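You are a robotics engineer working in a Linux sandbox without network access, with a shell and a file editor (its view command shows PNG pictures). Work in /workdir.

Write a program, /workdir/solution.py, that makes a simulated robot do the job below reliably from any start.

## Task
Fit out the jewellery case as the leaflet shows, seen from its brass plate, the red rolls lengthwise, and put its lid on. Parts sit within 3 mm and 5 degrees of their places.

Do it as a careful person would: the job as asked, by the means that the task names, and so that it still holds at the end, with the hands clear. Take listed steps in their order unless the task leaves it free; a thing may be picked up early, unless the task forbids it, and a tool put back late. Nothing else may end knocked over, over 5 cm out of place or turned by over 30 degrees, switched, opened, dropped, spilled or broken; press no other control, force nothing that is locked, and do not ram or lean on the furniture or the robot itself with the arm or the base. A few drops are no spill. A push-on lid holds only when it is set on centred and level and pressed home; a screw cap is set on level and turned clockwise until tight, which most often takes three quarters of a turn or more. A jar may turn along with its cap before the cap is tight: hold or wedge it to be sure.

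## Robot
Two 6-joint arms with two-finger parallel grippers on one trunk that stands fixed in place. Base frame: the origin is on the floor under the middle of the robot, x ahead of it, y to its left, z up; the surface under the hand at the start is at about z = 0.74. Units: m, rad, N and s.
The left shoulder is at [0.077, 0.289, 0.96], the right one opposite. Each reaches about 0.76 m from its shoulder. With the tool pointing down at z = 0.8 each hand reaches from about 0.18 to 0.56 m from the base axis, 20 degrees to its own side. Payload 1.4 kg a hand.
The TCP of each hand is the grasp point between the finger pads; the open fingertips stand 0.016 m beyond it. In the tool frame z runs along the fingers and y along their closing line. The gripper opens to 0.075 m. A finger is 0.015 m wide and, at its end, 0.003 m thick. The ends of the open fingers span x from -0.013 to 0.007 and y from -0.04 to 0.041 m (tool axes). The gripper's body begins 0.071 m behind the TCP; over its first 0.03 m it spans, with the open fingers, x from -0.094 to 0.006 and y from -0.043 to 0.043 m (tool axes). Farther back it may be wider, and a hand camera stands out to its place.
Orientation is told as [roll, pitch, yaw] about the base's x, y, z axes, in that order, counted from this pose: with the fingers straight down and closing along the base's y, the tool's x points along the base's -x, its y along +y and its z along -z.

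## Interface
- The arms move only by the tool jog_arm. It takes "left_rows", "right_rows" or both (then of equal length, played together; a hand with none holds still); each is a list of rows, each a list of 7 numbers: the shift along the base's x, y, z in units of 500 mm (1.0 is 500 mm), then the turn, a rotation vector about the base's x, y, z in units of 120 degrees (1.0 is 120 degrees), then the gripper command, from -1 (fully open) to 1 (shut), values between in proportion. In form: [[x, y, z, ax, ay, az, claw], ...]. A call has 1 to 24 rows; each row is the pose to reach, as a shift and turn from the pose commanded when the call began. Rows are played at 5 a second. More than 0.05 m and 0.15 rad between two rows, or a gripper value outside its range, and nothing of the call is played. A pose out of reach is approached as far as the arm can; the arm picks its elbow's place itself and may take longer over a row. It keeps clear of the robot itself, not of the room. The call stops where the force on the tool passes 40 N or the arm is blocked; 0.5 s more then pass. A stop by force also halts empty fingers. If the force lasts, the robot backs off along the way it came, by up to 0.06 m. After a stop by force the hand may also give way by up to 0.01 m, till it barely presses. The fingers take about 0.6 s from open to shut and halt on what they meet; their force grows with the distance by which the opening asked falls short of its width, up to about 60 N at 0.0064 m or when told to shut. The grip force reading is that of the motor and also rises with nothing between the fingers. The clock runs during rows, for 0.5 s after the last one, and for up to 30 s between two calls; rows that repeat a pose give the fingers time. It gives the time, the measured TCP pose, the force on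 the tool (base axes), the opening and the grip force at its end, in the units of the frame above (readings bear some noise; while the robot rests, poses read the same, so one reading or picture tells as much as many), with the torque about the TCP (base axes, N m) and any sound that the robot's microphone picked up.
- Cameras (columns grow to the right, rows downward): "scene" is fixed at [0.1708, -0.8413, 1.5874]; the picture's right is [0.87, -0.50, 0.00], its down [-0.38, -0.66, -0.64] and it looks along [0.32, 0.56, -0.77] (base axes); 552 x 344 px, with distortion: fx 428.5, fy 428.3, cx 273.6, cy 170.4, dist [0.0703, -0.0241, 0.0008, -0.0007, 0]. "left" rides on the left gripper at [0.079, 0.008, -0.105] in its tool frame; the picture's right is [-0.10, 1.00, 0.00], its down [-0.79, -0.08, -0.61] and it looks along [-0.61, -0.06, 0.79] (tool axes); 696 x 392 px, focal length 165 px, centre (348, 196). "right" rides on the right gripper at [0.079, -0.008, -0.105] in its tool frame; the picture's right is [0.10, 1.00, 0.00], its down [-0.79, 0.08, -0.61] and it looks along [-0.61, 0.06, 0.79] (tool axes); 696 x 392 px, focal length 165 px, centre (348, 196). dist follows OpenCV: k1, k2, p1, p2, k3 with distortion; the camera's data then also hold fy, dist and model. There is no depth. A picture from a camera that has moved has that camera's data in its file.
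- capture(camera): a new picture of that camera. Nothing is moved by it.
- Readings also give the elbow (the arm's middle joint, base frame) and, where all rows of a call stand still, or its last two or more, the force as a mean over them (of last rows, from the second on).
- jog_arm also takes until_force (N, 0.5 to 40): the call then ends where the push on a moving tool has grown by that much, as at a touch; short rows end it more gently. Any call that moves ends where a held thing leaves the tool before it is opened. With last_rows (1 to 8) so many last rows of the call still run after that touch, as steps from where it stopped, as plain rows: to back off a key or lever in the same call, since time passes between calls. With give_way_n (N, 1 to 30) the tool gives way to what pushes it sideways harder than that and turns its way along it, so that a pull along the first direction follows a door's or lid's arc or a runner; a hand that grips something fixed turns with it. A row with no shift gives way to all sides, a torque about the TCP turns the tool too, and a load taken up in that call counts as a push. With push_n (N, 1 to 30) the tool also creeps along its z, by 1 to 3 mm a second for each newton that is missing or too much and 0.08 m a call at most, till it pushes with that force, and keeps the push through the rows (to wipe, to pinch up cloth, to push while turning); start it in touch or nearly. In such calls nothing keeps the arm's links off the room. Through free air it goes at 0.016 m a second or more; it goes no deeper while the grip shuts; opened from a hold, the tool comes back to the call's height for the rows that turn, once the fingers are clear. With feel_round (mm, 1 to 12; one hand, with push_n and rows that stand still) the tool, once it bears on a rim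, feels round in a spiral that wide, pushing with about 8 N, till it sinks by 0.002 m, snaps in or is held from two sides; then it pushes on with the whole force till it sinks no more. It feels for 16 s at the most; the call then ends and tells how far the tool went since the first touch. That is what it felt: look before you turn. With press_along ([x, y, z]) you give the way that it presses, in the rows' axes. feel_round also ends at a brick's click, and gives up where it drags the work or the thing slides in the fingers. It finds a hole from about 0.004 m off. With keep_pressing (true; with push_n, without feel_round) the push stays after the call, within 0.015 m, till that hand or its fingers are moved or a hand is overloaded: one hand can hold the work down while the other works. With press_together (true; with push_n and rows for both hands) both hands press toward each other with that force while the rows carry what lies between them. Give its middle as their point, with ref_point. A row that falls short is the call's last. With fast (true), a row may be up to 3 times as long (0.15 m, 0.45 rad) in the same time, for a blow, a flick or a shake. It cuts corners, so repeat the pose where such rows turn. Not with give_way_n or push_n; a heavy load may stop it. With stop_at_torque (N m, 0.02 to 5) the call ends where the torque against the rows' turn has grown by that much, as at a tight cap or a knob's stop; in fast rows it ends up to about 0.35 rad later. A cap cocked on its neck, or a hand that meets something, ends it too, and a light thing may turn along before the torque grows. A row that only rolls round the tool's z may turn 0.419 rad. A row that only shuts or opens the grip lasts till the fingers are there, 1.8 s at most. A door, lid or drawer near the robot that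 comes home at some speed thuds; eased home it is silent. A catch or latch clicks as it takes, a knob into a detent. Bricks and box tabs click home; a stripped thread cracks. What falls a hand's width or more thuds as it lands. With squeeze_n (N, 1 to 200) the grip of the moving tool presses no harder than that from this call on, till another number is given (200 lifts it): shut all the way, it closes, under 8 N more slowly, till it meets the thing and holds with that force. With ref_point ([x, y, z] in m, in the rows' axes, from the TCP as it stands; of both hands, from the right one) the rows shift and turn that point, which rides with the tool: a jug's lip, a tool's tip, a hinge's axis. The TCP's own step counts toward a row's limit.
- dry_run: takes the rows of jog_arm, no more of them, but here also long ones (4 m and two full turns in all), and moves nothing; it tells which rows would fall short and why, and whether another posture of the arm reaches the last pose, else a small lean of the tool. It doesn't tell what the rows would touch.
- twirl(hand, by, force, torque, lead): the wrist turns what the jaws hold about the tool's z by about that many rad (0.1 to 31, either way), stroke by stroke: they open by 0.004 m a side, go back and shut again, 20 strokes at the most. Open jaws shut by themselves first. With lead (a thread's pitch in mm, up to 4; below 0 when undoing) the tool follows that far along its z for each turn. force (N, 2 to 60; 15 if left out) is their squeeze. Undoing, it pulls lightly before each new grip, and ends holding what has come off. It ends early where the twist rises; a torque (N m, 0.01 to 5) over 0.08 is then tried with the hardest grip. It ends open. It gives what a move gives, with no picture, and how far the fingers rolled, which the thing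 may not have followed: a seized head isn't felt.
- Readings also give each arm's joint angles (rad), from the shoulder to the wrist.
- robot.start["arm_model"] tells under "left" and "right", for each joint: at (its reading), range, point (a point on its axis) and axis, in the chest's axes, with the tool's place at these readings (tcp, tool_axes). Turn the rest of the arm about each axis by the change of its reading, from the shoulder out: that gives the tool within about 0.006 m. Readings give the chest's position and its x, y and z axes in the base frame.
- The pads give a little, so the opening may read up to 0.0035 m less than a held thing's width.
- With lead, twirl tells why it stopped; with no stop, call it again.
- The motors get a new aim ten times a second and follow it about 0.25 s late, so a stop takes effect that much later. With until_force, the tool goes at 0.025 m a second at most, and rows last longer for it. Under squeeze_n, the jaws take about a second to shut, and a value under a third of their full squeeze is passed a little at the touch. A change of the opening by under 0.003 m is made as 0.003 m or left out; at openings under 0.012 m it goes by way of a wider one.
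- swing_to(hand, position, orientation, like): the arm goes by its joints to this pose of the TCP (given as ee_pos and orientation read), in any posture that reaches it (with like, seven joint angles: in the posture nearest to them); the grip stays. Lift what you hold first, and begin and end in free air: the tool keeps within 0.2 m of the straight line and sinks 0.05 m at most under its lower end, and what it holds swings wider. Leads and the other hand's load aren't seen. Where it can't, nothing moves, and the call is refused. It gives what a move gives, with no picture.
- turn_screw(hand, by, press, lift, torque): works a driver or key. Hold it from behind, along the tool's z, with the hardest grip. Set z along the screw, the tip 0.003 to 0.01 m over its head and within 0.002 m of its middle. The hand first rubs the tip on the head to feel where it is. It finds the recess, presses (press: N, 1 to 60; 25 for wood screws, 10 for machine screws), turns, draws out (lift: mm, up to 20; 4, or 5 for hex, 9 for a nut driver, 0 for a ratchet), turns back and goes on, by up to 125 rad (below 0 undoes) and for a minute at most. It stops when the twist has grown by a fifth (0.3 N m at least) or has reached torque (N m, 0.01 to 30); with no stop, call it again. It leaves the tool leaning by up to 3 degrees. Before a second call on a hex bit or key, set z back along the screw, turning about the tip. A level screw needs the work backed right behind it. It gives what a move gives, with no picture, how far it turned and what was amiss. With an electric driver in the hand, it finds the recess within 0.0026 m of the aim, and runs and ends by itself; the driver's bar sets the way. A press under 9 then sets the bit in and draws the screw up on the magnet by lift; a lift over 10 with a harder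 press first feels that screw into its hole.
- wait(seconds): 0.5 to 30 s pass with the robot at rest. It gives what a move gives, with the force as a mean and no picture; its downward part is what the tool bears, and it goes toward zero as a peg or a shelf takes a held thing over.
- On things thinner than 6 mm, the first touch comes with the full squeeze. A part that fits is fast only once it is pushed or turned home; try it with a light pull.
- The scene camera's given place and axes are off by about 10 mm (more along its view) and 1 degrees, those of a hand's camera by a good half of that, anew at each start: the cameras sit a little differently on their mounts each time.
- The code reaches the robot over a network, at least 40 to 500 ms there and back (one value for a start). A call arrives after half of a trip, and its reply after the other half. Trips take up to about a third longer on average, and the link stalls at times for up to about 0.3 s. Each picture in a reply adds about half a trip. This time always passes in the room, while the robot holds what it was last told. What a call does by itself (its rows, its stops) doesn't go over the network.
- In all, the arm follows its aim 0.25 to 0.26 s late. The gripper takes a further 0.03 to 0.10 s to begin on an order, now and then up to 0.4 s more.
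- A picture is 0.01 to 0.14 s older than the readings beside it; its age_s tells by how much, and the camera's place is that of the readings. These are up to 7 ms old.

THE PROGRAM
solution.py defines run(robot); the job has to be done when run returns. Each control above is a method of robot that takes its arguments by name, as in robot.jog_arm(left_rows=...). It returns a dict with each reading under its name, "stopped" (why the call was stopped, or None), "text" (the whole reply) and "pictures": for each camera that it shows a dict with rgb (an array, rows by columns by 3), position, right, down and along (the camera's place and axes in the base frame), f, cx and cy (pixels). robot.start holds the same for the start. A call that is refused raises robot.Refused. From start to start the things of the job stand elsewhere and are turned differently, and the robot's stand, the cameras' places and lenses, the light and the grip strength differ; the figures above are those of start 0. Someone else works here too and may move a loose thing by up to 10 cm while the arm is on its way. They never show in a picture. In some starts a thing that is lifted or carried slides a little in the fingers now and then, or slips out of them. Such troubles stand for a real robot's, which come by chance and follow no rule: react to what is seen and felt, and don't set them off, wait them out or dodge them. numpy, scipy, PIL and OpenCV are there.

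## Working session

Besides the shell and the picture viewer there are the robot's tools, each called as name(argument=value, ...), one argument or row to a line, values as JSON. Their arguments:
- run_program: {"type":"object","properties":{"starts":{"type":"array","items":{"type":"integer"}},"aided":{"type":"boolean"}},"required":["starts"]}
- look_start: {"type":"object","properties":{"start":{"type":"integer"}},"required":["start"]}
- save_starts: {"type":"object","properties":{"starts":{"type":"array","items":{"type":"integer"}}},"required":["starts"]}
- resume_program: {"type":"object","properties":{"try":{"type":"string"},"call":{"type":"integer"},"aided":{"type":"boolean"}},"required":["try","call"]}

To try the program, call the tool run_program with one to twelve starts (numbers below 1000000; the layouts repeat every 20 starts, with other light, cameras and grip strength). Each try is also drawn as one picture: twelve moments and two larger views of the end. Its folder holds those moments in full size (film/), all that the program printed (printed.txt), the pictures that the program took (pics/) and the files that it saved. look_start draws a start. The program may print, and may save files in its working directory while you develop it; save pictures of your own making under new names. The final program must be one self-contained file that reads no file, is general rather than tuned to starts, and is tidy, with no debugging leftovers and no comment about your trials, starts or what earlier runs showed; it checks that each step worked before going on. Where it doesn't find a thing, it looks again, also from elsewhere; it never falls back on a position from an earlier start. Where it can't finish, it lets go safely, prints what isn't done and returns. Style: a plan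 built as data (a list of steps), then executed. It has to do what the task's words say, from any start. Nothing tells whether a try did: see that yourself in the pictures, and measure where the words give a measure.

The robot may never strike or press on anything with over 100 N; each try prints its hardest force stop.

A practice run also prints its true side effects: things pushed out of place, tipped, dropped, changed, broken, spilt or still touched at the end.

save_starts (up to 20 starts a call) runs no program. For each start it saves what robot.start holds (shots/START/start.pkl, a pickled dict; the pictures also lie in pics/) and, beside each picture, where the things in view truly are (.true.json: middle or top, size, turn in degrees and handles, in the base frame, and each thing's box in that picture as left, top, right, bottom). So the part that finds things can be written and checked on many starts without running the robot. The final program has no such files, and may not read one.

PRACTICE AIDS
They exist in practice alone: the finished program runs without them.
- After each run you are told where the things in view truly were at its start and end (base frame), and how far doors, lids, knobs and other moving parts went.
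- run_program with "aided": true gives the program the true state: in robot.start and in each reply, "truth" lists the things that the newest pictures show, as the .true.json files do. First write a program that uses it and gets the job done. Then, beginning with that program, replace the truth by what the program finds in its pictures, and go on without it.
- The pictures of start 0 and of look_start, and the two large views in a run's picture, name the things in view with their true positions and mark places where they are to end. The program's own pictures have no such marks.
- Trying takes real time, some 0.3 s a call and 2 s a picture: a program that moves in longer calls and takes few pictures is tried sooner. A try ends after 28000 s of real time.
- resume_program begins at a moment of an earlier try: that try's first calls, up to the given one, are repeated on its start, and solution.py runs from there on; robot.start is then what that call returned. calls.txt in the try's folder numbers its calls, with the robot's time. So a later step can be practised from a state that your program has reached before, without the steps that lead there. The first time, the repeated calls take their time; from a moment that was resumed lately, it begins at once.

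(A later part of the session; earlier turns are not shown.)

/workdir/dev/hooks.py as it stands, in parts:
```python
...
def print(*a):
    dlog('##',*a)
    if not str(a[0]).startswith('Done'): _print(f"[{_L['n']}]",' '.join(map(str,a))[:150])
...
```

```bash
cd /workdir; cat src/b_shapes.py src/f_bench.py
```

```text
# ---------------------------------------------------------------- what the things look like

# hue (degrees), its half width and the least saturation, in the plane of log(R/G) and log(B/G)
HUES = {"red": (7, 17, 0.25), "green": (-150, 17, 0.2), "blue": (113, 18, 0.32),
        "walnut": (-31, 15, 0.14), "beech": (-60, 14, 0.1), "brass": (-70, 16, 0.3)}
# weights of R, G and B whose sum steps up where a thing of that colour begins
TINTS = {"red": (0.4, -1.0, 0.0), "green": (-1.0, 0.6, -0.2), "blue": (-0.55, -0.6, 0.55),
         "walnut": (1.5, -1.0, -0.5), "light": (0.45, 0.45, 0.1), "dark": (-0.45, -0.45, -0.1),
         "beech": (0.9, 0.3, -1.15), "lining": (0.0, 0.2, 0.8)}

RIM = 30.4 * MM           # top of the case's liner, and of the dividers in it
FLOOR = 6.3 * MM
LEDGE = 21.4 * MM         # top of the walnut wall, where the lid rests
PITCH = 29.64 * MM        # half the distance between two cells
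LINER = np.array([86.6, 57.0]) * MM    # half the room inside the liner


@dataclass(eq=False)
class Shape:
    """A rigid thing, about the middle of its underside, with x along its length."""

    name: str
    size: np.ndarray
    period: float                  # the least turn after which it looks the same
    colour: str
    paint: list                    # (colour, x, y, half length, half width) in mm, seen from above
    level: float                   # the height at which that pattern shows
    boxes: np.ndarray              # its solid parts, each by two corners
    edges: np.ndarray              # rows of point, direction, way inward and tint
    lumps: list = field(default_factory=list)    # convex clouds of points whose outline shows


def line(a, b, inward, tint, count, trim=1.5):
    """Rows for points along an edge from a to b, given in mm."""
    a, b = np.array(a, float), np.array(b, float)
    length = np.linalg.norm(b - a)
    along = np.linspace(trim, length - trim, count) if count > 1 else np.array([length / 2])
    points = (a + np.outer(along / length, b - a)) * MM
    return np.hstack([points, np.tile([*(b - a) / length, *inward, *TINTS[tint]], (count, 1))])


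def face(x0, x1, y0, y1, z, tint, counts, sides="snwe", inward=1):
    """The chosen edges of a level rectangle; inward is -1 for a hole."""
    ends = {"s": ((x0, y0, z), (x1, y0, z), (0, inward, 0), tint, counts[0]),
            "n": ((x0, y1, z), (x1, y1, z), (0, -inward, 0), tint, counts[0]),
            "w": ((x0, y0, z), (x0, y1, z), (inward, 0, 0), tint, counts[1]),
            "e": ((x1, y0, z), (x1, y1, z), (-inward, 0, 0), tint, counts[1])}
    return np.vstack([line(*ends[side]) for side in sides])


def corners(low, high):
    return np.array(list(itertools.product(*zip(low, high))), float)


def rounded_box(low, high, radius):
    """Points on the corners of a box with rounded edges, given in mm."""
    octant = unit(np.array([(i, j, 4.0 - i - j) for i in range(5) for j in range(5 - i)]))
    centres = corners(np.add(low, radius), np.subtract(high, radius))
    signs = corners((-1, -1, -1), (1, 1, 1))
    return np.vstack([centre + radius * sign * octant for centre, sign in zip(centres, signs)]) * MM


def case_shape():
    rim, floor, ledge, pitch, (inner_x, inner_y) = RIM / MM, FLOOR / MM, LEDGE / MM, PITCH / MM, LINER / MM
    outer_x, outer_y, liner, slot = 99.0, 69.3, 3.6, 3.2
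    edges = [face(-outer_x, outer_x, -outer_y, outer_y, ledge, "walnut", (25, 18)),
             face(-outer_x, outer_x, -outer_y, outer_y, 0, "dark", (12, 8)),
             face(-inner_x, inner_x, -inner_y, inner_y, floor, "lining", (20, 14))]
    boxes = []
    for side in (-1, 1):
        y0, y1 = sorted((side * inner_y, side * (inner_y + liner)))
        for x0, x1, sides in ((-inner_x, -pitch - slot, "sne"), (slot - pitch, pitch - slot, "snwe"),
                              (pitch + slot, inner_x, "snw")):
            edges.append(face(x0, x1, y0, y1, rim, "light", (10, 2), sides))
            boxes.append(((x0, y0, 0), (x1, y1, rim)))
        x0, x1 = sorted((side * inner_x, side * (inner_x + liner)))
        for y0, y1, sides in ((-inner_y, -slot, "nwe"), (slot, inner_y, "swe")):
            edges.append(face(x0, x1, y0, y1, rim, "light", (2, 10), sides))
            boxes.append(((x0, y0, 0), (x1, y1, rim)))
        y0, y1 = sorted((side * (inner_y + liner), side * outer_y))
        x0, x1 = sorted((side * (inner_x + liner), side * outer_x))
        boxes += [((-outer_x, y0, 0), (outer_x, y1, ledge)), ((x0, -outer_y, 0), (x1, outer_y, ledge))]
    paint = [("walnut", 0, 0, 102, 72), ("beech", 0, 0, 90, 60)]
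    return Shape("case", np.array([198, 138.6, rim]) * MM, math.pi, "walnut", paint, 20 * MM,
                 np.array(boxes) * MM, np.vstack(edges))


def lid_shape():
    outer_y, top, window_x, window_y, bar = 69.5, 26.0, 83.5, 54.1, 8.8
    edges = [face(-99, 99, -outer_y, outer_y, top, "walnut", (30, 20)),
             face(-99, 99, -outer_y, outer_y, 0, "dark", (14, 10)),
             face(-window_x, window_x, bar, window_y, top, "walnut", (20, 7), inward=-1),
             face(-window_x, window_x, -window_y, -bar, top, "walnut", (20, 7), inward=-1)]
    boxes = [((-99, -outer_y, 0), (99, -window_y, top)), ((-99, window_y, 0), (99, outer_y, top)),
             ((-99, -outer_y, 0), (-window_x, outer_y, top)), ((window_x, -outer_y, 0), (99, outer_y, top)),
             ((-99, -bar, 20), (99, bar, top)), ((-11, -11, top), (11, 11, 49))]
    paint = [("walnut", 0, 0, 102, 72), (None, 0, 0, 80, 50), ("walnut", 0, 0, 90, 9)]
    return Shape("lid", np.array([198, 138.6, 48]) * MM, math.pi, "walnut", paint, 18 * MM,
                 np.array(boxes) * MM, np.vstack(edges))


def divider_shape(name, length, notches, from_above):
    cuts = [-length / 2, *(x + side * 3.2 for x in notches for side in (-1, 1)), length / 2]
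    spans = list(zip(cuts[::2], cuts[1::2]))
    edges = [face(x0, x1, -2.5, 2.5, 24, "light", (int((x1 - x0) / 4), 4))
             for x0, x1 in (spans if from_above else [(cuts[0], cuts[-1])])]
    spine = 0 if from_above else 12
    lumps = [corners((x0, -2.5, z0), (x1, 2.5, z1)) * MM
             for x0, x1, z0, z1 in [(*span, 0, 24) for span in spans] + [(cuts[1], cuts[-2], spine, spine + 12)]]
    box = np.array([(-length / 2, -2.5, 0), (length / 2, 2.5, 24)]) * MM
    return Shape(name, np.array([length, 5, 24]) * MM, math.pi, "beech", [("beech", 0, 0, length / 2, 7)],
                 12 * MM, box[None], np.vstack(edges), lumps)


def lying_shape(divider):
    """A divider that has fallen over, with its top toward +y."""
    return Shape("lying " + divider.name, divider.size[[0, 2, 1]], 2 * math.pi, "beech",
                 [("beech", 0, 0, divider.size[0] / 2 / MM, 13)], 5 * MM, np.sort(apply(FALLEN, divider.boxes), 1),
                 divider.edges[:0], [apply(FALLEN, lump) for lump in divider.lumps])


def rack_shape(dividers):
    """The rack as it looks with these (shape, pose) of dividers in it."""
    edges = [np.hstack([shape.edges[:, :3] + pose[:3, 3], shape.edges[:, 3:]]) for shape, pose in dividers]
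    paint = [("beech", 0, 0, 56, 50)]
    paint += [("beech", *pose[:2, 3] / MM, shape.size[0] / 2 / MM, 7) for shape, pose in dividers]
    return Shape("rack", np.array([100, 104, 12]) * MM, 2 * math.pi, "beech", paint, 17 * MM,
                 np.array([((-50, -52, 0), (50, 52, 8))]) * MM, np.vstack(edges))


def aspects(shape):
    """The ways in which a shape may show: first against the table, last against wood."""
    if shape in DIVIDERS:
        return [replace(shape, edges=shape.edges[abs(shape.edges[:, 4]) > 0.5]), replace(shape, lumps=[])]
    if shape is LID:
        return [shape, replace(shape, edges=shape.edges[shape.edges[:, 2] > 0])]
    return [shape, replace(shape, colour="light")] if shape in LYING.values() else [shape]


def pad_shape(name, colour, period, lumps):
    return Shape(name, np.array([53, 53, 34]) * MM, period, colour, [(colour, 0, 0, 29, 29)], 19 * MM,
                 np.array([((-26.5, -26.5, 0), (26.5, 26.5, 34))]) * MM, np.zeros((0, 12)),
                 [rounded_box(*lump) for lump in lumps])


def fingers_shape():
    """The outline of the open fingers in the tool's frame, as their own camera sees it."""
    edges = []
    for side in (-1, 1):
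        tip, knee, root = (6.7, side * 40.0, 16), (7.1, side * 44.3, -10.6), (7.2, side * 56.5, -40)
        front, back, heel = (6.7, side * 37.5, 16), (-5.7, side * 37.5, 16), (-31.8, side * 37.5, -20)
        edges += [line(tip, knee, (0, -side, 0), "dark", 12, 3), line(knee, root, (0, -side, 0), "dark", 16, 3),
                  line(back, heel, (0, side, 0), "dark", 20, 3), line(front, back, (0, side, 0), "dark", 4, 3),
                  line(front, tip, (0, 0, -1), "dark", 3, 1)]
    return Shape("fingers", np.zeros(3), 2 * math.pi, "dark", [], 0.0, np.zeros((0, 2, 3)), np.vstack(edges))


FINGERS = fingers_shape()
CASE = case_shape()
LID = lid_shape()
LONG = divider_shape("long divider", 179, (-PITCH / MM, PITCH / MM), True)
SHORT = divider_shape("short divider", 120, (0,), False)
DIVIDERS = (LONG, SHORT)
FALLEN = frame((0, -12 * MM, 2.5 * MM), rot((-90 * DEG, 0, 0)))    # a divider's pose in its lying shape's frame
LYING = {shape: lying_shape(shape) for shape in DIVIDERS}
RACKED = [(shape, upright(0, y * MM, 5 * MM)) for shape, y in ((SHORT, -40), (SHORT, 0), (LONG, 40))]
RACK = rack_shape(RACKED)
GREEN = pad_shape("green cushion", "green", math.pi / 2, [((-25.7, -25.7, 0), (25.7, 25.7, 33.5), 5.4)])
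BLUE = pad_shape("blue pad", "blue", math.pi / 2, [((-25.7, -25.7, 0), (25.7, 25.7, 33.5), 1.7)])
RED = pad_shape("red pad", "red", math.pi, [((-25.8, -25.8, 0), (25.8, 25.8, 25.5), 1.1)]
                + [((-25.8, y - 8.3, 14), (25.8, y + 8.3, 33.7), 5.5) for y in (-17.4, 0, 17.4)])
PADS = (RED, GREEN, BLUE)


# ---------------------------------------------------------------- where the things are

WORK_AREA = np.array([(0.15, -0.76), (0.82, 0.4)])
ROUGH = np.array([8 * MM, 8 * MM, 12 * MM, 0.05, 0.05, 0.1])         # doubts: before the arms are calibrated,
FOUND = np.array([7 * MM, 7 * MM, 2 * MM, 0.01, 0.01, 0.1])          # about a thing found by its colour,
KNOWN = np.array([3 * MM, 3 * MM, 2 * MM, 0.008, 0.008, 0.025])      # about one that was seen before,
PERCHED = np.array([4 * MM, 4 * MM, 6 * MM, 0.08, 0.08, 0.05])       # about one that rests on another,
SLOTTED = np.array([3 * MM, 0.2 * MM, 6 * MM, 0.002, 0.06, 0.002])   # and about a divider in its slots


def is_good(fit, share=0.75):
    return fit.share >= share and fit.count >= 30


def rolls_lie_along(view, pose):
    """Whether the top of a red pad at this pose changes less along its x than across it."""
    ticks = np.linspace(-17, 17, 18) * MM
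    pixels = view.pixels(apply(pose, np.stack([*np.meshgrid(ticks, ticks, indexing="ij"), np.full((18, 18), 32 * MM)], -1)))
    light = np.ma.masked_array(np.log(sample(view.image, pixels, cv2.INTER_LINEAR).sum(2) + 20), ~view.shows(pixels))
    return bool(light.mean(1).std() < light.mean(0).std())


def is_level(pose):
    return tilt_of(pose) < 0.04 and pose[2, 3] < TABLE_Z + 12 * MM


def is_plausible(view, shape, fit, share=0.75):
    return is_good(fit, share) and (shape is not RED or rolls_lie_along(view, fit.pose))


def guesses(view, shape, area):
    """Upright poses in that part of the table where the shape's colours show."""
    turns = (0, math.pi / 2) if shape is RED else np.arange(0, shape.period - 0.01, math.pi)
    return [pose @ upright(0, 0, 0, turn) for _, pose in view.candidates(shape, *area, 4) for turn in turns]


def search(view, shape, area, spread, others=()):
    """The sightings of the shape, standing upright in that part of the table."""
    fits = (view.fit(shape, pose, spread, others) for pose in guesses(view, shape, area))
    return [fit for fit in fits if is_plausible(view, shape, fit)]


def slide(view, shape, fit, spread, others):
    """Long edges of beech fit nearly as well when shifted along themselves: find the best such shift."""
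    shifts = np.arange(-24, 25, 4) * MM if shape.paint[0][0] == "beech" and fit.share > 0.5 else []
    return max([fit] + [view.fit(shape, fit.pose @ frame((x, 0, 0)), spread / 2, others) for x in shifts],
               key=lambda fit: fit.share + fit.count / 5000)


def weight_of(fit):
    return fit.count * fit.share ** 4


def gap(a, b):
    return np.linalg.norm((a - b)[:2, 3])


def likeliest(fits, count):
    """The poses of the places where most of the sightings agree."""
    poses = []
    while fits and len(poses) < count:
        groups = [[other for other in fits if gap(fit.pose, other.pose) < 0.02] for fit in fits]
        poses.append(max(max(groups, key=lambda group: sum(map(weight_of, group))), key=weight_of).pose)
        fits = [fit for fit in fits if gap(fit.pose, poses[-1]) > 0.045]
    return poses


def brass_on_wall(view, case, side):
    """How much more brass the middle of a long wall shows than its flanks, and how many pixels tell so."""
    grid = np.stack(np.meshgrid(np.linspace(-45, 45, 31), [side * 70.0], np.linspace(6, 16, 5), indexing="ij"), -1)[:, 0] * MM
    pixels = view.pixels(apply(case, grid))
    middle = abs(grid[:, 0, 0]) < 11 * MM
    if side * apply(inverse(case), view.camera[:3, 3])[1] < 0.09 or not view.shows(pixels[middle]).all():
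        return 0.0, 0.0
    brass = sample(view.colour("brass"), pixels, cv2.INTER_LINEAR)
    area = cv2.contourArea(cv2.convexHull(pixels[middle].reshape(-1, 2).astype(np.float32)))
    return float(brass[middle].mean() - brass[abs(grid[:, 0, 0]) > 22 * MM].mean()), area


def vantage(arm, target, distance, heading, lean=0.0, roll=0.0):
    """A pose from which the hand's camera sees the target; heading counts from the arm's own direction."""
    bearing = math.atan2(*(target - arm.model.base)[1::-1])
    for outward in np.arange(0, 1.0, 0.05):
        turn = rot(outward * np.array([math.sin(bearing), -math.cos(bearing), 0])) @ tool_turn(bearing + heading, lean, roll)
        pose = frame(target - turn @ (arm.mount[:3, 3] + distance * unit(np.array([-0.22, 0, 1]))), turn)
        pose = raised(pose, max(TABLE_Z + 0.11 - pose[2, 3], 0))
        if arm.margin(pose) > 0.12:
            return pose
    return None


class Bench:
    """The two arms, and what they know of the things on the table."""

    def __init__(self, robot):
        self.arms = self.left, self.right = [Arm(robot, "left"), Arm(robot, "right")]
        self.parked = set()
        self.things, self.case, self.rack = [], None, None
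        self.area = WORK_AREA          # the part of the table that the things show to be there
        self.front = 0.42              # hands and parts turn on the robot's side of this x
        self.case_views = []

    def park(self, arm):
        if arm not in self.parked:
            outward = np.sign(arm.model.base[1])
            arm.travel(frame((0.24, outward * 0.52, TABLE_Z + 0.22), tool_turn(outward * 0.6)), TABLE_Z + 0.16, self.front)
            self.parked.add(arm)

    def go(self, arm, pose, height=TABLE_Z + 0.11):
        """Take one arm to a pose, with the other one out of its way."""
        for other in self.arms:
            if other is not arm:
                self.park(other)
        self.parked.discard(arm)
        arm.travel(pose, height, self.front)

    def look_from(self, arm, poses):
        for pose in poses:
            if pose is not None and arm.margin(pose) > 0.03:
                self.go(arm, pose)
                yield arm.look()

    def overview(self, arm, shift=0.0):
        spots = (0.26, 0.08) if arm is self.left else (-0.1, -0.3, -0.5)
        return self.look_from(arm, [frame((0.37 + abs(shift), y + shift, TABLE_Z + 0.23), tool_turn(0, 0.15)) for y in spots])

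    def calibrate(self):
        """Look at the table from above and at a large thing from several sides; return the views."""
        views = {}
        for arm, landmark in ((self.left, RACK), (self.right, CASE)):
            views[arm] = list(self.overview(arm))
            for pose in likeliest([fit for view in views[arm] for fit in search(view, landmark, WORK_AREA, ROUGH)], 1):
                angles = ((-1.1, 0.1, 0.0), (-0.3, 0.45, -0.25), (0.4, 0.45, 0.25), (1.1, 0.1, 0.0))
                views[arm] += self.look_from(arm, [vantage(arm, pose[:3, 3], 0.25, *angle) for angle in angles])
            arm.find_mount(views[arm])
        calibrate(self.arms, [(arm, view, shape, fit) for arm in self.arms for view in map(arm.situate, views[arm])
                              for shape in (CASE, LID, RACK)
                              for fit in sorted(search(view, shape, WORK_AREA, ROUGH), key=weight_of)[-1:]
                              if is_good(fit, 0.82)])
        return [arm.situate(view) for arm in self.arms for view in views[arm]]

    def survey(self, wanted):
        """Find so many things of each shape."""
        views, sightings = self.calibrate(), {shape: [] for shape in wanted}
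        for shift in (0.05, -0.05, None):
            for view, shape in itertools.product(views, wanted):
                fits = search(view, shape, WORK_AREA, FOUND)
                sightings[shape] += fits
                self.case_views += [(view, fit.pose) for fit in fits if shape is CASE]
            poses = {shape: likeliest(sightings[shape], count) for shape, count in wanted.items()}
            missing = [shape.name for shape, count in wanted.items() if len(poses[shape]) < count]
            if not missing:
                break
            if shift is None:
                raise Trouble("not found: " + ", ".join(missing))
            views = [view for arm in self.arms for view in self.overview(arm, shift)]
        self.things = [Thing(shape, pose) for shape in wanted for pose in poses[shape]]
        self.case, self.rack = (next(thing for thing in self.things if thing.shape is shape) for shape in (CASE, RACK))
        self.things += [Thing(shape, pose, self.rack) for shape, pose in RACKED]
        places = np.array([thing.pose[:2, 3] for thing in self.things])
        self.area = np.array([places.min(0) - 0.02, (self.case.pose[0, 3] + 0.06, places[:, 1].max() + 0.03)])
        self.front = min(self.case.pose[0, 3] - 0.03, 0.45)

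    def face_case(self):
        """Turn the case's frame so that its brass plate is at -y."""
        for angles in ((0.0, 0.6), (-1.0, 0.5), (1.0, 0.5), None):
            proof = 0.0
            for view, pose in self.case_views:
                if gap(pose, self.case.pose) < 0.02:
                    for side in (-1, 1):
                        brass, area = brass_on_wall(view, pose, side)
                        proof -= side * np.sign(pose[:3, 0] @ self.case.pose[:3, 0]) * (brass - 0.2) * area
            if abs(proof) > 8:
                self.case.put(self.case.pose @ upright(0, 0, 0, 0 if proof > 0 else math.pi))
                return
            if angles is None:
                raise Trouble("the brass plate was not seen")
            for view in self.look_from(self.right, [vantage(self.right, self.case.pose[:3, 3], 0.25, *angles)]):
                if self.locate(view, self.case):
                    self.case_views.append((view, self.case.pose))

    def screens(self, thing):
        """What may hide parts of the thing."""
        return [(other.pose, other.shape.boxes) for other in self.things
                if other is not thing and gap(other.pose, thing.pose) < 0.16 and thing is not self.rack]

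    def aspects_of(self, shape):
        if shape is RACK:
            return [rack_shape([(thing.shape, thing.local) for thing in self.things if thing.holder is self.rack])]
        return aspects(shape)

    def has_room(self, thing, shape, pose):
        """Whether the thing could be there without reaching into the table or the other things."""
        core = np.vstack([low + np.outer(np.linspace(0.2, 0.8, 9), high - low) for low, high in shape.boxes])
        others = [other for other in self.things if other is not thing and other.holder is not thing]
        sunk = apply(pose, shape.boxes.reshape(-1, 3))[:, 2].min() < TABLE_Z - 10 * MM
        return not sunk and (distances(apply(pose, core), others) == 0).mean() < 0.25

    def refit(self, view, shape, pose, others, spread=None):
        """The best fit near a pose."""
        spread = (KNOWN if is_level(pose) else PERCHED) if spread is None else spread
        fit, aspect = max(((view.fit(aspect, pose, spread, others), aspect) for aspect in self.aspects_of(shape)),
                          key=lambda entry: weight_of(entry[0]))
        return slide(view, aspect, fit, spread, others)

    def settle(self, thing, shape, pose, holder=None):
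        """Note a thing's pose, turned as little as its looks allow."""
        thing.shape = shape
        thing.put(max(alike(shape, pose), key=lambda turned: turned[:3, 0] @ thing.pose[:3, 0]), holder)

    def locate(self, view, thing):
        """Bring the pose of a thing up to date; tell if it was seen."""
        if thing.holder is not None and not self.locate(view, thing.holder):
            return False
        if thing.holder is self.case:
            return True
        shape, others = thing.shape, self.screens(thing)
        fit = self.refit(view, shape, thing.pose, others)
        if thing.holder is None and not is_plausible(view, shape, fit, 0.66 if shape is CASE else 0.8):
            found = search(view, self.aspects_of(shape)[0], thing.pose[:2, 3] + [[-0.13], [0.13]], FOUND, others)
            fits = [self.refit(view, shape, other.pose, others, KNOWN / 2) for other in found
                    if self.has_room(thing, shape, other.pose)]
            fit = max(fits + [fit], key=lambda fit: weight_of(fit) * is_plausible(view, shape, fit, 0.6))
        if not is_plausible(view, shape, fit, 0.6 if shape is CASE else 0.68):
            return False
        self.settle(thing, shape, fit.pose, thing.holder)
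        return True

    def sightings(self, views, thing, shape):
        """(weight, view, shape, pose) for the places near the thing where at least two views show that shape."""
        others = [(other.pose, other.shape.boxes) for other in self.things
                  if other is not thing and other.holder is not thing]
        random, found = np.random.default_rng(0), []
        for view in views:
            level = guesses(view, self.aspects_of(shape)[0], thing.pose[:2, 3] + [[-0.16], [0.16]])
            level += [thing.pose, thing.pose @ upright(0, 0, 0, math.pi)]
            tilted = [raised(pose @ nudge(random.normal(size=6) * (0.012, 0.012, 0, 0.15, 0.12, 0.1)), height * MM)
                      for pose in level + 2 * level[-2:] for height in range(0, 36, 4)]
            fits = [view.fit(aspect, pose, spread, others) for poses, spread in ((level, FOUND), (tilted, 1.5 * PERCHED))
                    for pose in poses for aspect in self.aspects_of(shape)]
            fits = [fit for fit in fits if is_plausible(view, shape, fit, 0.6) and self.has_room(thing, shape, fit.pose)]
            for first in sorted(fits, key=weight_of)[-3:]:
                seen = [(self.refit(other, shape, first.pose, others), other) for other in views]
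                seen = [(fit, other) for fit, other in seen if is_plausible(other, shape, fit, 0.72)
                        and self.has_room(thing, shape, fit.pose)]
                if len(seen) > 1:
                    fit, best = max(seen, key=lambda entry: weight_of(entry[0]))
                    found.append((sum(weight_of(fit) for fit, _ in seen), best, shape, fit.pose))
        return found

    def find_again(self, thing):
        """Look for a thing from several places: it may have been moved, or have fallen over or onto something."""
        target = thing.pose[:3, 3]
        arm = min(self.arms, key=lambda arm: np.linalg.norm(arm.model.base - target))
        shapes = next((pair for pair in LYING.items() if thing.shape in pair), [thing.shape])
        for distance, headings in ((0.26, (-0.9, 0.0, 0.9)), (0.34, (1.6, 0.5, -0.5, -1.6))):
            views = []
            for view in self.look_from(arm, [vantage(arm, target, distance, heading, 0.15) for heading in headings]):
                if (thing is self.case or thing.holder is self.rack) and self.locate(view, thing):
                    return
                views.append(view)
            found = [entry for shape in shapes for entry in self.sightings(views, thing, shape)]
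            if found:
                _, view, shape, pose = max(found, key=lambda entry: entry[0])
                slotted = shape in DIVIDERS and gap(pose, self.case.pose) < 0.06 and self.locate(view, self.case)
                return self.settle(thing, shape, pose, self.case if slotted else None)
        raise Trouble(f"the {thing.shape.name} is not to be found")
```

```bash
cd /workdir; cat src/c_vision.py dev/hooks.py; cat dev/padfail.py
```

```text
# ---------------------------------------------------------------- seeing

SAMPLES = np.random.default_rng(0).normal(size=(1500, 6))
SAMPLES[0] = 0


def sample(image, pixels, how=cv2.INTER_CUBIC):
    pixels = pixels.astype(np.float32)
    return cv2.remap(image, pixels[..., 0], pixels[..., 1], how, borderMode=cv2.BORDER_REPLICATE)


def hidden(eye, points, boxes, margin):
    """Which of the points have one of the boxes, grown by the margin, between them and the eye."""
    way = eye - points
    way = np.where(abs(way) < 1e-9, 1e-9, way)[:, None]
    low = (boxes[None, :, 0] - margin - points[:, None]) / way
    high = (boxes[None, :, 1] + margin - points[:, None]) / way
    enter, leave = np.minimum(low, high).max(2), np.maximum(low, high).min(2)
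    return ((enter < leave) & (leave > 0) & (enter < 1)).any(1)


@dataclass
class Sighting:
    pose: np.ndarray
    share: float     # of the edge points in sight, those that the picture bears out
    count: int       # their number
    certainty: np.ndarray = None    # the inverse of the pose's covariance, from the picture alone


class View:
    """One picture of a hand's camera, with the camera's pose and what the hand covers."""

    def __init__(self, image, focal, centre):
        self.image, self.focal, self.centre = image, focal, np.array(centre)
        self.camera, self.tool, self.joints, self.opening = np.eye(4), np.eye(4), None, None
        self.covered = np.zeros(image.shape[:2], np.uint8)
        logs = np.log(cv2.GaussianBlur(image, (0, 0), 0.8) + 8)
        red, blue = logs[..., 0] - logs[..., 1], logs[..., 2] - logs[..., 1]
        self.hue, self.saturation = np.degrees(np.arctan2(blue, red)), np.hypot(red, blue)

    def project(self, points):
        return points[..., :2] / np.maximum(points[..., 2:], 0.005) * self.focal + self.centre

    def pixels(self, points):
        return self.project(apply(inverse(self.camera), points))

    def cover(self, points):
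        hull = cv2.convexHull(np.round(self.pixels(points)).astype(np.int32))
        cv2.fillConvexPoly(self.covered, hull, 1)
        cv2.polylines(self.covered, [hull], True, 1, 6)

    def shows(self, pixels):
        size = np.array(self.covered.shape[::-1])
        index = np.clip(np.round(pixels), 0, size - 1).astype(int)
        return ((pixels > 3) & (pixels < size - 4)).all(-1) & (self.covered[index[..., 1], index[..., 0]] == 0)

    def colour(self, name):
        """For each pixel, from 0 to 1, how well it has that colour."""
        hue, width, least = HUES[name]
        return (np.clip((width - abs(wrap(self.hue - hue, 360))) / 8 + 0.5, 0, 1)
                * np.clip((self.saturation / least - 1) / 0.6 + 0.5, 0, 1)).astype(np.float32)

    def outline(self, shape, local):
        """Edge rows along the outline of the shape's lumps, at a pose in the camera's frame."""
        rings = []
        for lump in shape.lumps:
            pixels = self.project(apply(local, lump))
            order = cv2.convexHull(pixels.astype(np.float32), returnPoints=False)[:, 0]
            order = np.append(order, order[0])
            rings.append((lump[order], pixels[order]))
        rows = [np.zeros((0, 12))]
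        for ring, pixels in rings:
            run = np.append(0, np.cumsum(np.linalg.norm(np.diff(pixels, axis=0), axis=1)))
            at = np.interp(np.linspace(0, run[-1], 90, endpoint=False), run, np.arange(len(run)))
            index = np.minimum(at.astype(int), len(ring) - 2)
            step = ring[index + 1] - ring[index]
            points = ring[index] + (at - index)[:, None] * step
            spots = self.project(apply(local, points))
            free = np.ones(len(points), bool)
            for _, other in rings:
                if other is not pixels:
                    normals = unit(np.diff(other, axis=0)) @ [[0, 1], [-1, 0]]
                    free &= ((spots[:, None] - other[:-1]) * normals).sum(2).min(1) < 0.02
            tint = np.tile(TINTS[shape.colour], (len(points), 1))
            rows.append(np.hstack([points, unit(step), unit(ring.mean(0) - points), tint])[free])
        return np.vstack(rows)

    def edges(self, shape, pose, others):
        """The shape's edges in sight: points in the camera's frame, pixels, inward normals, tints."""
        local = inverse(self.camera) @ pose
        rows = shape.edges[~hidden(inverse(local)[:3, 3], shape.edges[:, :3], shape.boxes, -0.2 * MM)]
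        rows = np.vstack([rows, self.outline(shape, local)])
        for other_pose, boxes in others:
            into = inverse(other_pose)
            rows = rows[~hidden(apply(into, self.camera[:3, 3]), apply(into @ pose, rows[:, :3]), boxes, 0.4 * MM)]
        points = apply(local, rows[:, :3])
        keep = self.shows(self.project(points)) & (points[:, 2] > 0.02)
        rows, points = rows[keep], points[keep]
        pixels = self.project(points)
        along, inward = (self.project(points + rows[:, k:k + 3] @ local[:3, :3].T * 1e-4) - pixels for k in (3, 6))
        normals = unit(along) @ [[0, 1], [-1, 0]]
        return points, pixels, normals * np.sign((normals * inward).sum(1))[:, None], rows[:, 9:]

    def slopes(self, pixels, normals, tints, reach):
        """How steeply each edge's tint rises, every half pixel along its normal."""
        steps = np.arange(-2 * reach - 1.5, 2 * reach + 2) / 2
        spots = pixels[:, None] + steps[:, None] * normals[:, None]
        aside = (normals @ [[0, 1], [-1, 0]])[:, None]
        values = (sum(sample(self.image, spots + k * aside) for k in (-1, 0, 1)) * tints[:, None]).sum(2) / 3
        return (values[:, 3:] - values[:, :-3]) / 1.5

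    def leverage(self, points, normals, about):
        """Pixels along each normal for each shift and turn in the frame about."""
        local = inverse(self.camera) @ about
        slant = -(normals * points[:, :2]).sum(1, keepdims=True) / points[:, 2:]
        pull = np.hstack([normals, slant]) * self.focal / points[:, 2:]
        return np.hstack([pull @ local[:3, :3], np.cross(points - local[:3, 3], pull) @ local[:3, :3]])

    def fit(self, shape, guess, spread, others=(), about=None):
        """Lay the shape's edges on the picture's; spread is the doubt about the guess, in the frame about."""
        about = guess if about is None else about
        rest, spread = inverse(about) @ guess, np.asarray(spread, float)
        twist, bloom, good = np.zeros(6), 0.0, np.zeros(0, bool)
        for scale in (1.0, 0.5, 0.25, 0.12, 0, 0, 0, 0):
            moved = about @ nudge(twist)
            points, pixels, normals, tints = self.edges(shape, moved @ rest, others)
            if len(points) < 8:
                return Sighting(guess, 0.0, 0)
            lever = self.leverage(points, normals, moved)
            if scale:
                twist = twist + self.vote(pixels, normals, tints, lever, twist / spread, spread, scale)
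                continue
            offsets, found = self.nearest_steps(pixels, normals, tints)
            design = np.hstack([lever, np.ones((len(lever), 1))])
            stiff = np.append(0.5 / spread, 3.0) ** 2
            change = np.append(np.zeros(6), bloom)
            for width in (1.2, 0.7, 0.5):
                weights = found / (1 + ((design @ change - offsets) / width) ** 2)
                change = np.linalg.solve(design.T * weights @ design + np.diag(stiff),
                                         design.T * weights @ offsets - stiff * np.append(twist, 0.1))
            good = found & (abs(design @ change - offsets) < 0.7)
            twist, bloom = twist + change[:6], change[6]
        pose = nudge(twist_of(about @ nudge(twist) @ rest))
        return Sighting(pose, float(good.mean()), int(good.sum()), lever[good].T @ lever[good])

    def vote(self, pixels, normals, tints, lever, so_far, spread, scale):
        """Of many trial moves, the one that brings most edges onto a rise of their tint."""
        shifts = (SAMPLES * spread * scale) @ lever.T
        typical = float(np.median(shifts.std(0)))
        if typical < 0.5:
            return np.zeros(6)
        reach = int(min(3 * typical + 3, 60))
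        slopes = np.maximum(self.slopes(pixels, normals, tints, reach) - 1.5, 0)
        proof = ndimage.maximum_filter1d(slopes / (slopes + 8), 2 * int(typical / 4) + 1, axis=1)
        proof = ndimage.gaussian_filter1d(proof, 0.5 + typical / 4, axis=1)
        proof[:, [0, -1]] = 0
        index = np.clip(np.round(2 * (shifts + reach)).astype(int), 0, 4 * reach)
        scores = proof[np.arange(len(pixels)), index].mean(1) - 0.003 * ((so_far + SAMPLES * scale) ** 2).sum(1)
        return SAMPLES[scores.argmax()] * spread * scale

    def nearest_steps(self, pixels, normals, tints, reach=3):
        """How far along its normal each edge really lies, and whether it shows at all."""
        slopes = self.slopes(pixels, normals, tints, reach)
        before, here, after = slopes[:, :-2], slopes[:, 1:-1], slopes[:, 2:]
        steps = np.arange(1 - 2 * reach, 2 * reach) / 2
        peaks = ((here >= before) & (here > after) & (here > 3)) * np.sqrt(abs(here)) * np.exp(-steps ** 2 / 8)
        pick = np.arange(len(pixels)), peaks.argmax(1)
        curve = np.minimum(before[pick] - 2 * here[pick] + after[pick], -1e-6)
        found = peaks[pick] > 0
        return np.where(found, steps[pick[1]] + 0.25 * (before[pick] - after[pick]) / curve, 0), found

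    def candidates(self, shape, low, high, count):
        """The likeliest upright poses of the shape in a rectangle of the table, by its colours."""
        cell, reach = 4 * MM, np.hypot(*shape.size[:2]) / 2 + 0.03
        xs, ys = (np.arange(a - reach, b + reach, cell) for a, b in zip(low, high))
        ground = np.stack([*np.meshgrid(xs, ys, indexing="ij"), np.full((len(xs), len(ys)), TABLE_Z + shape.level)], -1)
        pixels = self.pixels(ground)
        shown = self.shows(pixels)
        names = {patch[0] for patch in shape.paint} - {None}
        maps = {name: (sample(self.colour(name), pixels, cv2.INTER_LINEAR) - 0.3) * shown for name in names}
        ticks = np.arange(-int(reach / cell), int(reach / cell) + 1) * cell / MM
        grid = np.stack(np.meshgrid(ticks, ticks, indexing="ij"), -1)
        yaws = np.arange(0, shape.period - 0.01, 10 * DEG)
        scores = []
        for yaw in yaws:
            local = grid @ rot((0, 0, yaw))[:2, :2]
            marks = {name: np.zeros(grid.shape[:2], bool) for name in names}
            near = np.zeros(grid.shape[:2], bool)
            for colour, x, y, half_x, half_y in shape.paint:
                out = (abs(local - (x, y)) - (half_x, half_y)).max(-1)
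                near |= out < 24
                for name in names:
                    marks[name][out < 0] = name == colour
            total = 0
            for name, mark in marks.items():
                around = near & ~ndimage.binary_dilation(mark, iterations=2)
                kernel = mark / mark.sum() - around / around.sum()
                total = total + cv2.filter2D(maps[name], -1, kernel.astype(np.float32), borderType=cv2.BORDER_CONSTANT)
            scores.append(total / len(names))
        best, turn = np.max(scores, 0), np.argmax(scores, 0)
        best[((ground[..., :2] < low) | (ground[..., :2] > high)).any(-1)] = 0
        found = []
        while len(found) < count and best.max() > 0.25:
            spot = np.unravel_index(best.argmax(), best.shape)
            found.append((float(best[spot]), upright(*ground[spot][:2], TABLE_Z, yaws[turn[spot]])))
            best[np.linalg.norm(ground - ground[spot], axis=-1) < 0.055] = 0
        return found


# ======== development hooks
import pickle as _pk, sys as _sys, time as _time, traceback as _tb
_L=dict(views=[],fits=[],cur=None,n=0,truth={}); _F=open('dev.txt','w'); _print=print
np.set_printoptions(suppress=True,precision=1,linewidth=200)
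def dlog(*a): _print(*a,file=_F,flush=True)
def print(*a):
    dlog('##',*a)
    if not str(a[0]).startswith('Done'): _print(f"[{_L['n']}]",' '.join(map(str,a))[:150])
def _f6(T): t=twist_of(T); return '[%.1f %.1f %.1f | %.1f %.1f %.1f]'%(*(t[:3]*1e3),*(t[3:]/DEG))
def _who(skip=2):
    f=_sys._getframe(skip); n=[]
    while f and len(n)<2:
        if f.f_code.co_name not in ('w','play','follow','move','dip','<genexpr>','travel','go','<lambda>'): n.append(f.f_code.co_name)
        f=f.f_back
    return '<'.join(n)
class _Rob:
    def __init__(s,r): s._r=r
    def __getattr__(s,k):
        v=getattr(s._r,k)
        if k not in ('jog_arm','capture','swing_to','wait'): return v
        def w(**kw):
            rep=v(**kw); _L['n']+=1; _L['rep']=rep
            if rep.get('stopped'): dlog('STOP',rep['stopped'])
            for l in rep.get('text','').split('\n'):
                if 'sound' in l or 'heard' in l or 'reach' in l: dlog('   TEXT',l[:200])
            return rep
        return w
def _after(cls,name):
    def deco(fn):
        old=getattr(cls,name)
        def w(self,*a,**k):
            r=old(self,*a,**k); fn(self,r,*a,**k); return r
        setattr(cls,name,w)
    return deco
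@_after(Fitting,'__init__')
def _(s,r,*a): _L['cur']=s; dlog('=====',s.shape.name,'cpu %.0f'%_time.process_time())
@_after(Fitting,'plan')
def _(s,r): r=s.transfer; dlog('plan',r.arm.side,'cost %.1f'%r.cost,'lean',split_turn(r.approach[:3,:3])[1][:2]/DEG,'head %.0f'%(split_turn(r.approach[:3,:3])[0]/DEG),'part',_f6(s.part.pose),'spot',r.spot is not None and _f6(r.spot))
@_after(Arm,'play')
def _(s,r,cmds):
    c=_L['cur']; x=_f6(frame(s.pose[:3,3],s.pose[:3,:3]@TOOL_DOWN))
    if c and c.arm is s: x='off '+_f6(c.offset())+' h %.1f %.1f'%tuple(c.heights()) if c.grasp is not None else 'tip %s'%(apply(inverse(c.part.pose)@s.pose,(0,0,TIP))*1e3)
    dlog(_L['n'],_who(),s.side[0],x,'F',np.round(s.reply[s.side+'_wrist_force']).astype(int),'w %.1f'%(s.opening*1e3))
@_after(Arm,'look')
def _(s,v):
    v.n=_L['n']; v.side=s.side; v.white=s.white; c=_L['cur']; x=''; T=_L['rep'].get('truth') or []
    _L['views'].append((v.n,dict(side=v.side,white=v.white,camera=v.camera,tool=v.tool,opening=v.opening,truth=T,joints=v.joints)))
    for t in T:
        if 'walnut' in t['name']: _L['truth']['case']=upright(*t['centre'][:2],0.74,t['yaw']*DEG)
    if c and 'case' in _L['truth']:
        key=c.shape.name.replace('lying ','').split()[0]; ts=[t for t in T if key in t['name'].split() and 'centre' in t]
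        if ts:
            ref=c.held_pose() if c.grasp is not None else c.part.pose
            t=min(ts,key=lambda t:np.linalg.norm(t['centre']-ref[:3,3])); S=_L['truth']['case']@c.seat
            x='TRUE centre %s yaw %.0f tilt %s'%((apply(inverse(S),t['centre'])-(0,0,c.shape.size[2]/2))*1e3,wrap(t['yaw']*DEG-yaw_of(S),c.shape.period)/DEG,t.get('tilt'))
    dlog(_L['n'],'look',_who(),x)
@_after(Arm,'situate')
def _(s,r,v):
    if hasattr(v,'n'): dict(_L['views'])[v.n].update(camera=v.camera,tool=v.tool)
@_after(View,'fit')
def _(s,r,shape,guess,spread,others=(),about=None):
    c=_L['cur']
    if not hasattr(s,'n'): dlog('mount',r.share,_f6(r.pose@inverse(guess))); return
    if c is None or 'sightings' in _who() and r.share<0.7: return
    _L['fits'].append(dict(n=s.n,name=shape.name,guess=guess,spread=np.array(spread),others=list(others),about=about,pose=r.pose,share=r.share,px=s.edges(shape,r.pose,others)[1].astype(np.float32),who=_who()))
    if 'search' in _who() and r.share<0.6 or 'refit' in _who() or 'slide' in _who()  or 'sightings' in _who(): return
    dlog('     fit',shape.name,'%.2f/%d'%(r.share,r.count),'d',_f6(inverse(guess)@r.pose),*(('off',_f6(inverse(c.case.pose@c.seat)@r.pose)) if shape is c.shape and gap(r.pose,c.case.pose)<.1 else ()))
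def _res(s,r,*a): dlog('RESULT',s.shape.name[:5],r,_L.pop('c',''),'h %.1f %.1f'%tuple(s.heights()))
_after(Fitting,'drop_in')(_res); _after(Fitting,'tip_in')(_res)
@_after(Fitting,'is_home')
def _(s,r): dlog('RESULT out',r,_f6(inverse(s.place)@s.part.pose))
@_after(Carrying,'take')
def _(s,r,*a): dlog('     learnt',s.arm.side[0],s.arm.bias*1e3,s.arm.lag[:3]*1e3)
@_after(Bench,'settle')
def _(s,r,t,*a): dlog('     settle',t.shape.name,_f6(t.pose),t.holder and t.holder.shape.name)
@_after(Bench,'refit')
def _(s,r,v,shape,guess,*a):
    if 'sightings' not in _who() or r.share>0.7: dlog('     fit*',v.n,shape.name,'%.2f/%d'%(r.share,r.count),'d',_f6(inverse(guess)@r.pose))
@_after(Bench,'face_case')
def _(s,r):
    for a in s.arms: dlog(a.side,a.offsets*1e3,_f6(a.skew))
    for t in s.things: dlog(t.shape.name,_f6(t.pose))
    dlog('brass',[(sd*int(np.sign(p[:3,0]@s.case.pose[:3,0])),round(b,2),round(a)) for v,p in s.case_views for sd in (-1,1) for b,a in [brass_on_wall(v,p,sd)] if a])
_run=run
def run(robot):
    try: _run(_Rob(robot))
    except Exception: dlog(_tb.format_exc()); _print(_tb.format_exc()[-500:])
    dlog('cpu',_time.process_time())
    _pk.dump(dict(fits=_L['fits'],views=dict(_L['views'])),open('dev.pkl','wb'))
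import sys,glob,re
for d in sorted(glob.glob(f'runs/{int(sys.argv[1]):03d}_start*')):
    L=open(d+'/dev.txt').read().split('\n'); k=0; plan=''
    for i,l in enumerate(L):
        if l.startswith('====='): k+=1
        if l.startswith('plan'): plan=l.split('part')[0]
        if re.match(r'RESULT (red|gre|blu)',l) and 'False' in l:
            print('--',d[9:],'step',k,plan)
            j=max(j for j in range(i) if 'look<line_up' in L[j])
            for x in L[j:i]:
                if 'press' in x or 'relax' in x: print('  ',x.split()[0],x.split('off')[1].split(' w ')[0])
```

```bash
cd /workdir; python dev/padfail.py 19 | head -130
```

```text
-- start20 step 6 plan right cost 1.0 lean [  0. -17.] head 0 
   240  [2.4 5.8 25.5 | 7.9 -7.9 0.0] h 18.3 32.8 F [-1  0  0]
   241  [-1.3 2.2 24.9 | 7.1 -7.1 -0.2] h 18.4 31.4 F [-1  1  1]
   242  [-0.8 3.1 24.1 | 5.1 -4.3 -0.4] h 19.8 28.4 F [4 1 7]
   243  [-1.3 2.6 23.9 | 2.9 -2.2 -0.6] h 21.5 26.3 F [ 2  0 10]
-- start23 step 5 plan right cost 1.5 lean [ 0. 10.] head 0 
   295  [2.5 -1.1 25.9 | -6.5 -6.9 -0.2] h 19.7 32.1 F [-1  0 -1]
   296  [-3.6 2.2 26.5 | -5.7 -5.7 -0.3] h 21.3 31.8 F [-2 -2  0]
   297  [-3.4 5.2 25.1 | -3.0 -3.0 0.0] h 22.3 27.8 F [ 0 -1  4]
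   298  [-6.0 4.6 23.3 | -1.0 -1.1 -0.4] h 22.3 24.2 F [-4 -2  4]
-- start23 step 7 plan right cost 0.2 lean [  0. -10.] head 270 
   360  [3.7 4.7 28.9 | 6.9 -7.5 0.2] h 22.2 35.5 F [-2 -2 -1]
-- start23 step 7 plan right cost 0.2 lean [  0. -10.] head 270 
   372  [3.6 8.0 24.5 | 7.0 -6.8 -0.1] h 18.1 30.9 F [-1  0  0]
   373  [0.5 5.4 24.0 | 6.5 -6.1 -0.5] h 18.1 29.8 F [-2  0  2]
   374  [1.6 6.9 22.7 | 5.8 -4.8 -0.1] h 17.8 27.6 F [0 1 7]
   375  [1.1 6.2 22.0 | 4.0 -2.5 0.3] h 19.0 24.9 F [ 0  2 10]
-- start23 step 7 plan right cost 0.4 lean [  0. -10.] head 0 
   403  [-7.5 2.4 23.0 | 6.9 7.7 0.8] h 16.3 29.8 F [1 1 0]
   404  [-3.7 -0.8 22.1 | 6.2 6.9 0.3] h 16.0 28.1 F [-2  0  0]
   405  [-2.5 0.3 22.6 | 4.4 4.6 0.5] h 18.4 26.7 F [2 2 0]
   406  [-3.3 0.3 20.8 | 2.2 3.0 0.3] h 18.4 23.2 F [-1  0  8]
-- start23 step 7 plan right cost 0.4 lean [  0. -10.] head 0 
   416  [-7.6 3.4 23.1 | 6.4 7.3 -0.2] h 16.8 29.5 F [ 0  0 -1]
   417  [-0.2 -2.0 22.4 | 5.1 5.8 -0.2] h 17.4 27.5 F [-2  0  0]
   418  [-0.9 -0.7 22.6 | 4.1 4.2 0.3] h 18.8 26.5 F [2 1 0]
   419  [-1.1 -0.7 21.0 | 1.8 2.5 0.5] h 19.0 23.0 F [ 3  1 10]
-- start25 step 7 plan right cost 0.2 lean [  0. -10.] head 0 
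   299  [-4.8 6.8 24.9 | 6.8 8.4 -0.4] h 17.9 31.9 F [-1 -1  0]
   300  [-2.2 4.2 24.6 | 6.3 7.8 0.2] h 18.1 31.0 F [0 0 3]
   301  [-2.7 3.2 24.4 | 4.5 4.8 -0.7] h 20.1 28.7 F [1 2 3]
   302  [-2.2 2.7 24.0 | 2.2 2.6 -1.0] h 21.7 26.2 F [0 0 6]
-- start27 step 5 plan right cost 0.4 lean [  0. -10.] head 0 
   222  [-6.0 2.4 23.2 | 6.4 8.2 0.0] h 16.5 30.0 F [-1  0 -1]
   223  [-2.2 -1.8 22.6 | 5.5 7.3 -0.2] h 16.7 28.6 F [-2  0  1]
   224  [-1.8 -1.0 23.5 | 4.3 4.6 0.1] h 19.4 27.6 F [2 0 2]
   225  [-2.2 -0.5 21.2 | 2.2 3.0 0.3] h 18.8 23.5 F [2 2 9]
-- start30 step 7 plan right cost 0.2 lean [  0. -10.] head 0 
   223  [-6.6 2.7 24.5 | 6.3 7.6 -0.1] h 18.1 30.9 F [-2  0  0]
   224  [-2.3 -2.4 23.7 | 5.2 6.7 -0.3] h 18.3 29.2 F [-1  1  0]
   225  [-1.9 -1.1 24.3 | 3.9 4.3 0.2] h 20.5 28.0 F [4 0 1]
   226  [-1.3 -1.6 24.0 | 1.6 2.2 0.2] h 22.2 25.8 F [4 1 4]
-- start30 step 7 plan right cost 0.2 lean [  0. -10.] head 0 
   237  [-7.7 4.3 24.8 | 7.4 7.5 -0.0] h 17.9 31.6 F [-1  0  0]
   238  [-4.5 1.2 24.8 | 6.7 6.8 0.3] h 18.6 31.0 F [-1  1  2]
   239  [-2.3 -1.2 24.3 | 3.9 4.3 0.2] h 20.6 28.1 F [3 1 2]
   240  [-1.9 -1.5 24.0 | 1.7 2.1 0.1] h 22.3 25.8 F [2 1 3]
-- start34 step 7 plan right cost 0.5 lean [ -0. -17.] head 90 
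   328  [4.9 0.9 25.6 | 6.6 -6.0 0.1] h 19.8 31.4 F [2 0 0]
   329  [2.2 0.3 25.3 | 6.4 -5.6 0.2] h 19.8 30.9 F [ 3 -1  1]
   330  [3.4 0.0 24.0 | 4.2 -5.3 -0.0] h 19.7 28.3 F [-4  0  5]
   331  [3.1 0.5 24.0 | 2.1 -3.3 0.0] h 21.6 26.5 F [-5  0  8]
-- start34 step 7 plan right cost 0.5 lean [ -0. -17.] head 90 
   341  [4.9 2.4 25.8 | 7.2 -7.3 0.2] h 19.1 32.4 F [1 0 0]
   342  [1.5 1.5 25.3 | 7.0 -6.6 0.3] h 19.0 31.5 F [1 0 1]
   343  [2.3 -0.3 24.3 | 4.2 -4.9 0.0] h 20.1 28.5 F [-3  0  5]
   344  [2.3 0.1 24.1 | 2.3 -2.8 -0.2] h 21.8 26.4 F [-4  1  9]
-- start36 step 8 plan right cost 1.9 lean [  0. -30.] head 0 
   307  [3.0 7.4 23.7 | 6.7 -6.1 -0.2] h 17.8 29.6 F [0 0 1]
   308  [1.0 5.3 23.5 | 6.3 -5.7 -0.4] h 18.0 29.1 F [0 0 1]
   309  [2.4 5.3 22.7 | 6.0 -5.2 -0.5] h 17.5 27.9 F [ 1 -1  6]
   310  [2.2 5.2 23.2 | 3.1 -3.1 -0.2] h 20.4 26.1 F [1 0 5]
-- start39 step 5 plan right cost 3.0 lean [  0. -30.] head 270 
   250  [2.1 -3.3 25.3 | -6.6 -6.6 0.1] h 19.2 31.4 F [-3 -1  0]
   251  [-1.2 -1.6 24.3 | -6.2 -5.9 0.3] h 18.7 29.9 F [3 1 0]
   252  [-1.4 -0.9 23.4 | -4.6 -3.6 0.5] h 19.6 27.1 F [-3  0  3]
   253  [-1.3 -1.0 23.3 | -2.9 -1.5 0.5] h 21.3 25.3 F [-7 -3  2]
-- start39 step 5 plan right cost 3.0 lean [  0. -30.] head 270 
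   264  [3.6 -3.6 25.1 | -6.5 -6.8 0.1] h 19.0 31.2 F [0 0 0]
   265  [2.9 -2.7 25.0 | -6.3 -6.8 0.1] h 19.0 31.0 F [3 1 1]
   266  [-2.0 -1.9 23.6 | -4.8 -4.0 0.3] h 19.6 27.7 F [-1  0  3]
   267  [-2.1 -1.7 23.3 | -2.8 -1.6 0.4] h 21.2 25.3 F [-3  0  3]
-- start39 step 8 plan right cost 0.6 lean [  0. -17.] head 0 
   389  [-6.0 -5.8 26.0 | -7.2 8.2 0.1] h 18.9 33.1 F [1 0 0]
   390  [-2.5 -3.5 25.5 | -6.7 7.7 0.2] h 18.9 32.1 F [0 0 2]
   391  [-4.0 -1.8 25.4 | -4.1 4.9 0.6] h 21.2 29.5 F [3 0 3]
```

```bash
cd /workdir; cat > dev/snug.py <<'E'
import sys,glob,re,numpy as np
R=[]
for d in sorted(glob.glob(f'runs/{int(sys.argv[1]):03d}_start*')):
    L=open(d+'/dev.txt').read().split('\n')
    for i,l in enumerate(L):
        if re.match(r'RESULT (red|gre|blu)',l):
            j=max(j for j in range(i) if 'look<line_up' in L[j] or 'look look<line_up' in L[j])
            P=[list(map(float,re.findall(r'-?\d+\.\d',x.split('off')[1].split(' F ')[0]))) for x in L[j:i] if 'press' in x]
            if not P: continue
            S=[p for p in P if min(abs(p[3]),abs(p[4]))>5.0] or P[:1]
            p=P[0]; c=np.array([np.sign(p[4]),-np.sign(p[3])])
            R.append(('True' in l,np.sort(-c*p[:2])[::-1],len(P)))
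for ok in (True,False):
    a=np.array([r[1] for r in R if r[0]==ok]); print(ok,len(a)); print(np.sort(a[:,0]) if len(a) else '')
E
python dev/snug.py 19
```

```text
True 60
[-2.5 -2.5 -2.5 -2.5 -2.4 -2.3 -2.2 -2.2 -2.2 -2.1 -2.1 -2.1 -2.1 -2.
 -1.9 -1.9 -1.8 -1.7 -1.7 -1.7 -1.7 -1.7 -1.5 -1.4 -1.4 -1.3 -1.3 -1.3
 -1.3 -1.2 -1.1 -1.  -1.  -0.8 -0.7 -0.6 -0.6 -0.6 -0.5 -0.5 -0.1 -0.1
  0.2  0.3  0.5  1.2  1.3  1.9  1.9  1.9  1.9  1.9  2.   2.1  2.2  2.3
  3.   3.   5.8  6.1]
False 15
[-2.2  0.2  1.5  1.6  2.2  2.2  2.2  2.3  2.9  3.5  3.7  4.2  4.5  5.3
  5.4]
```

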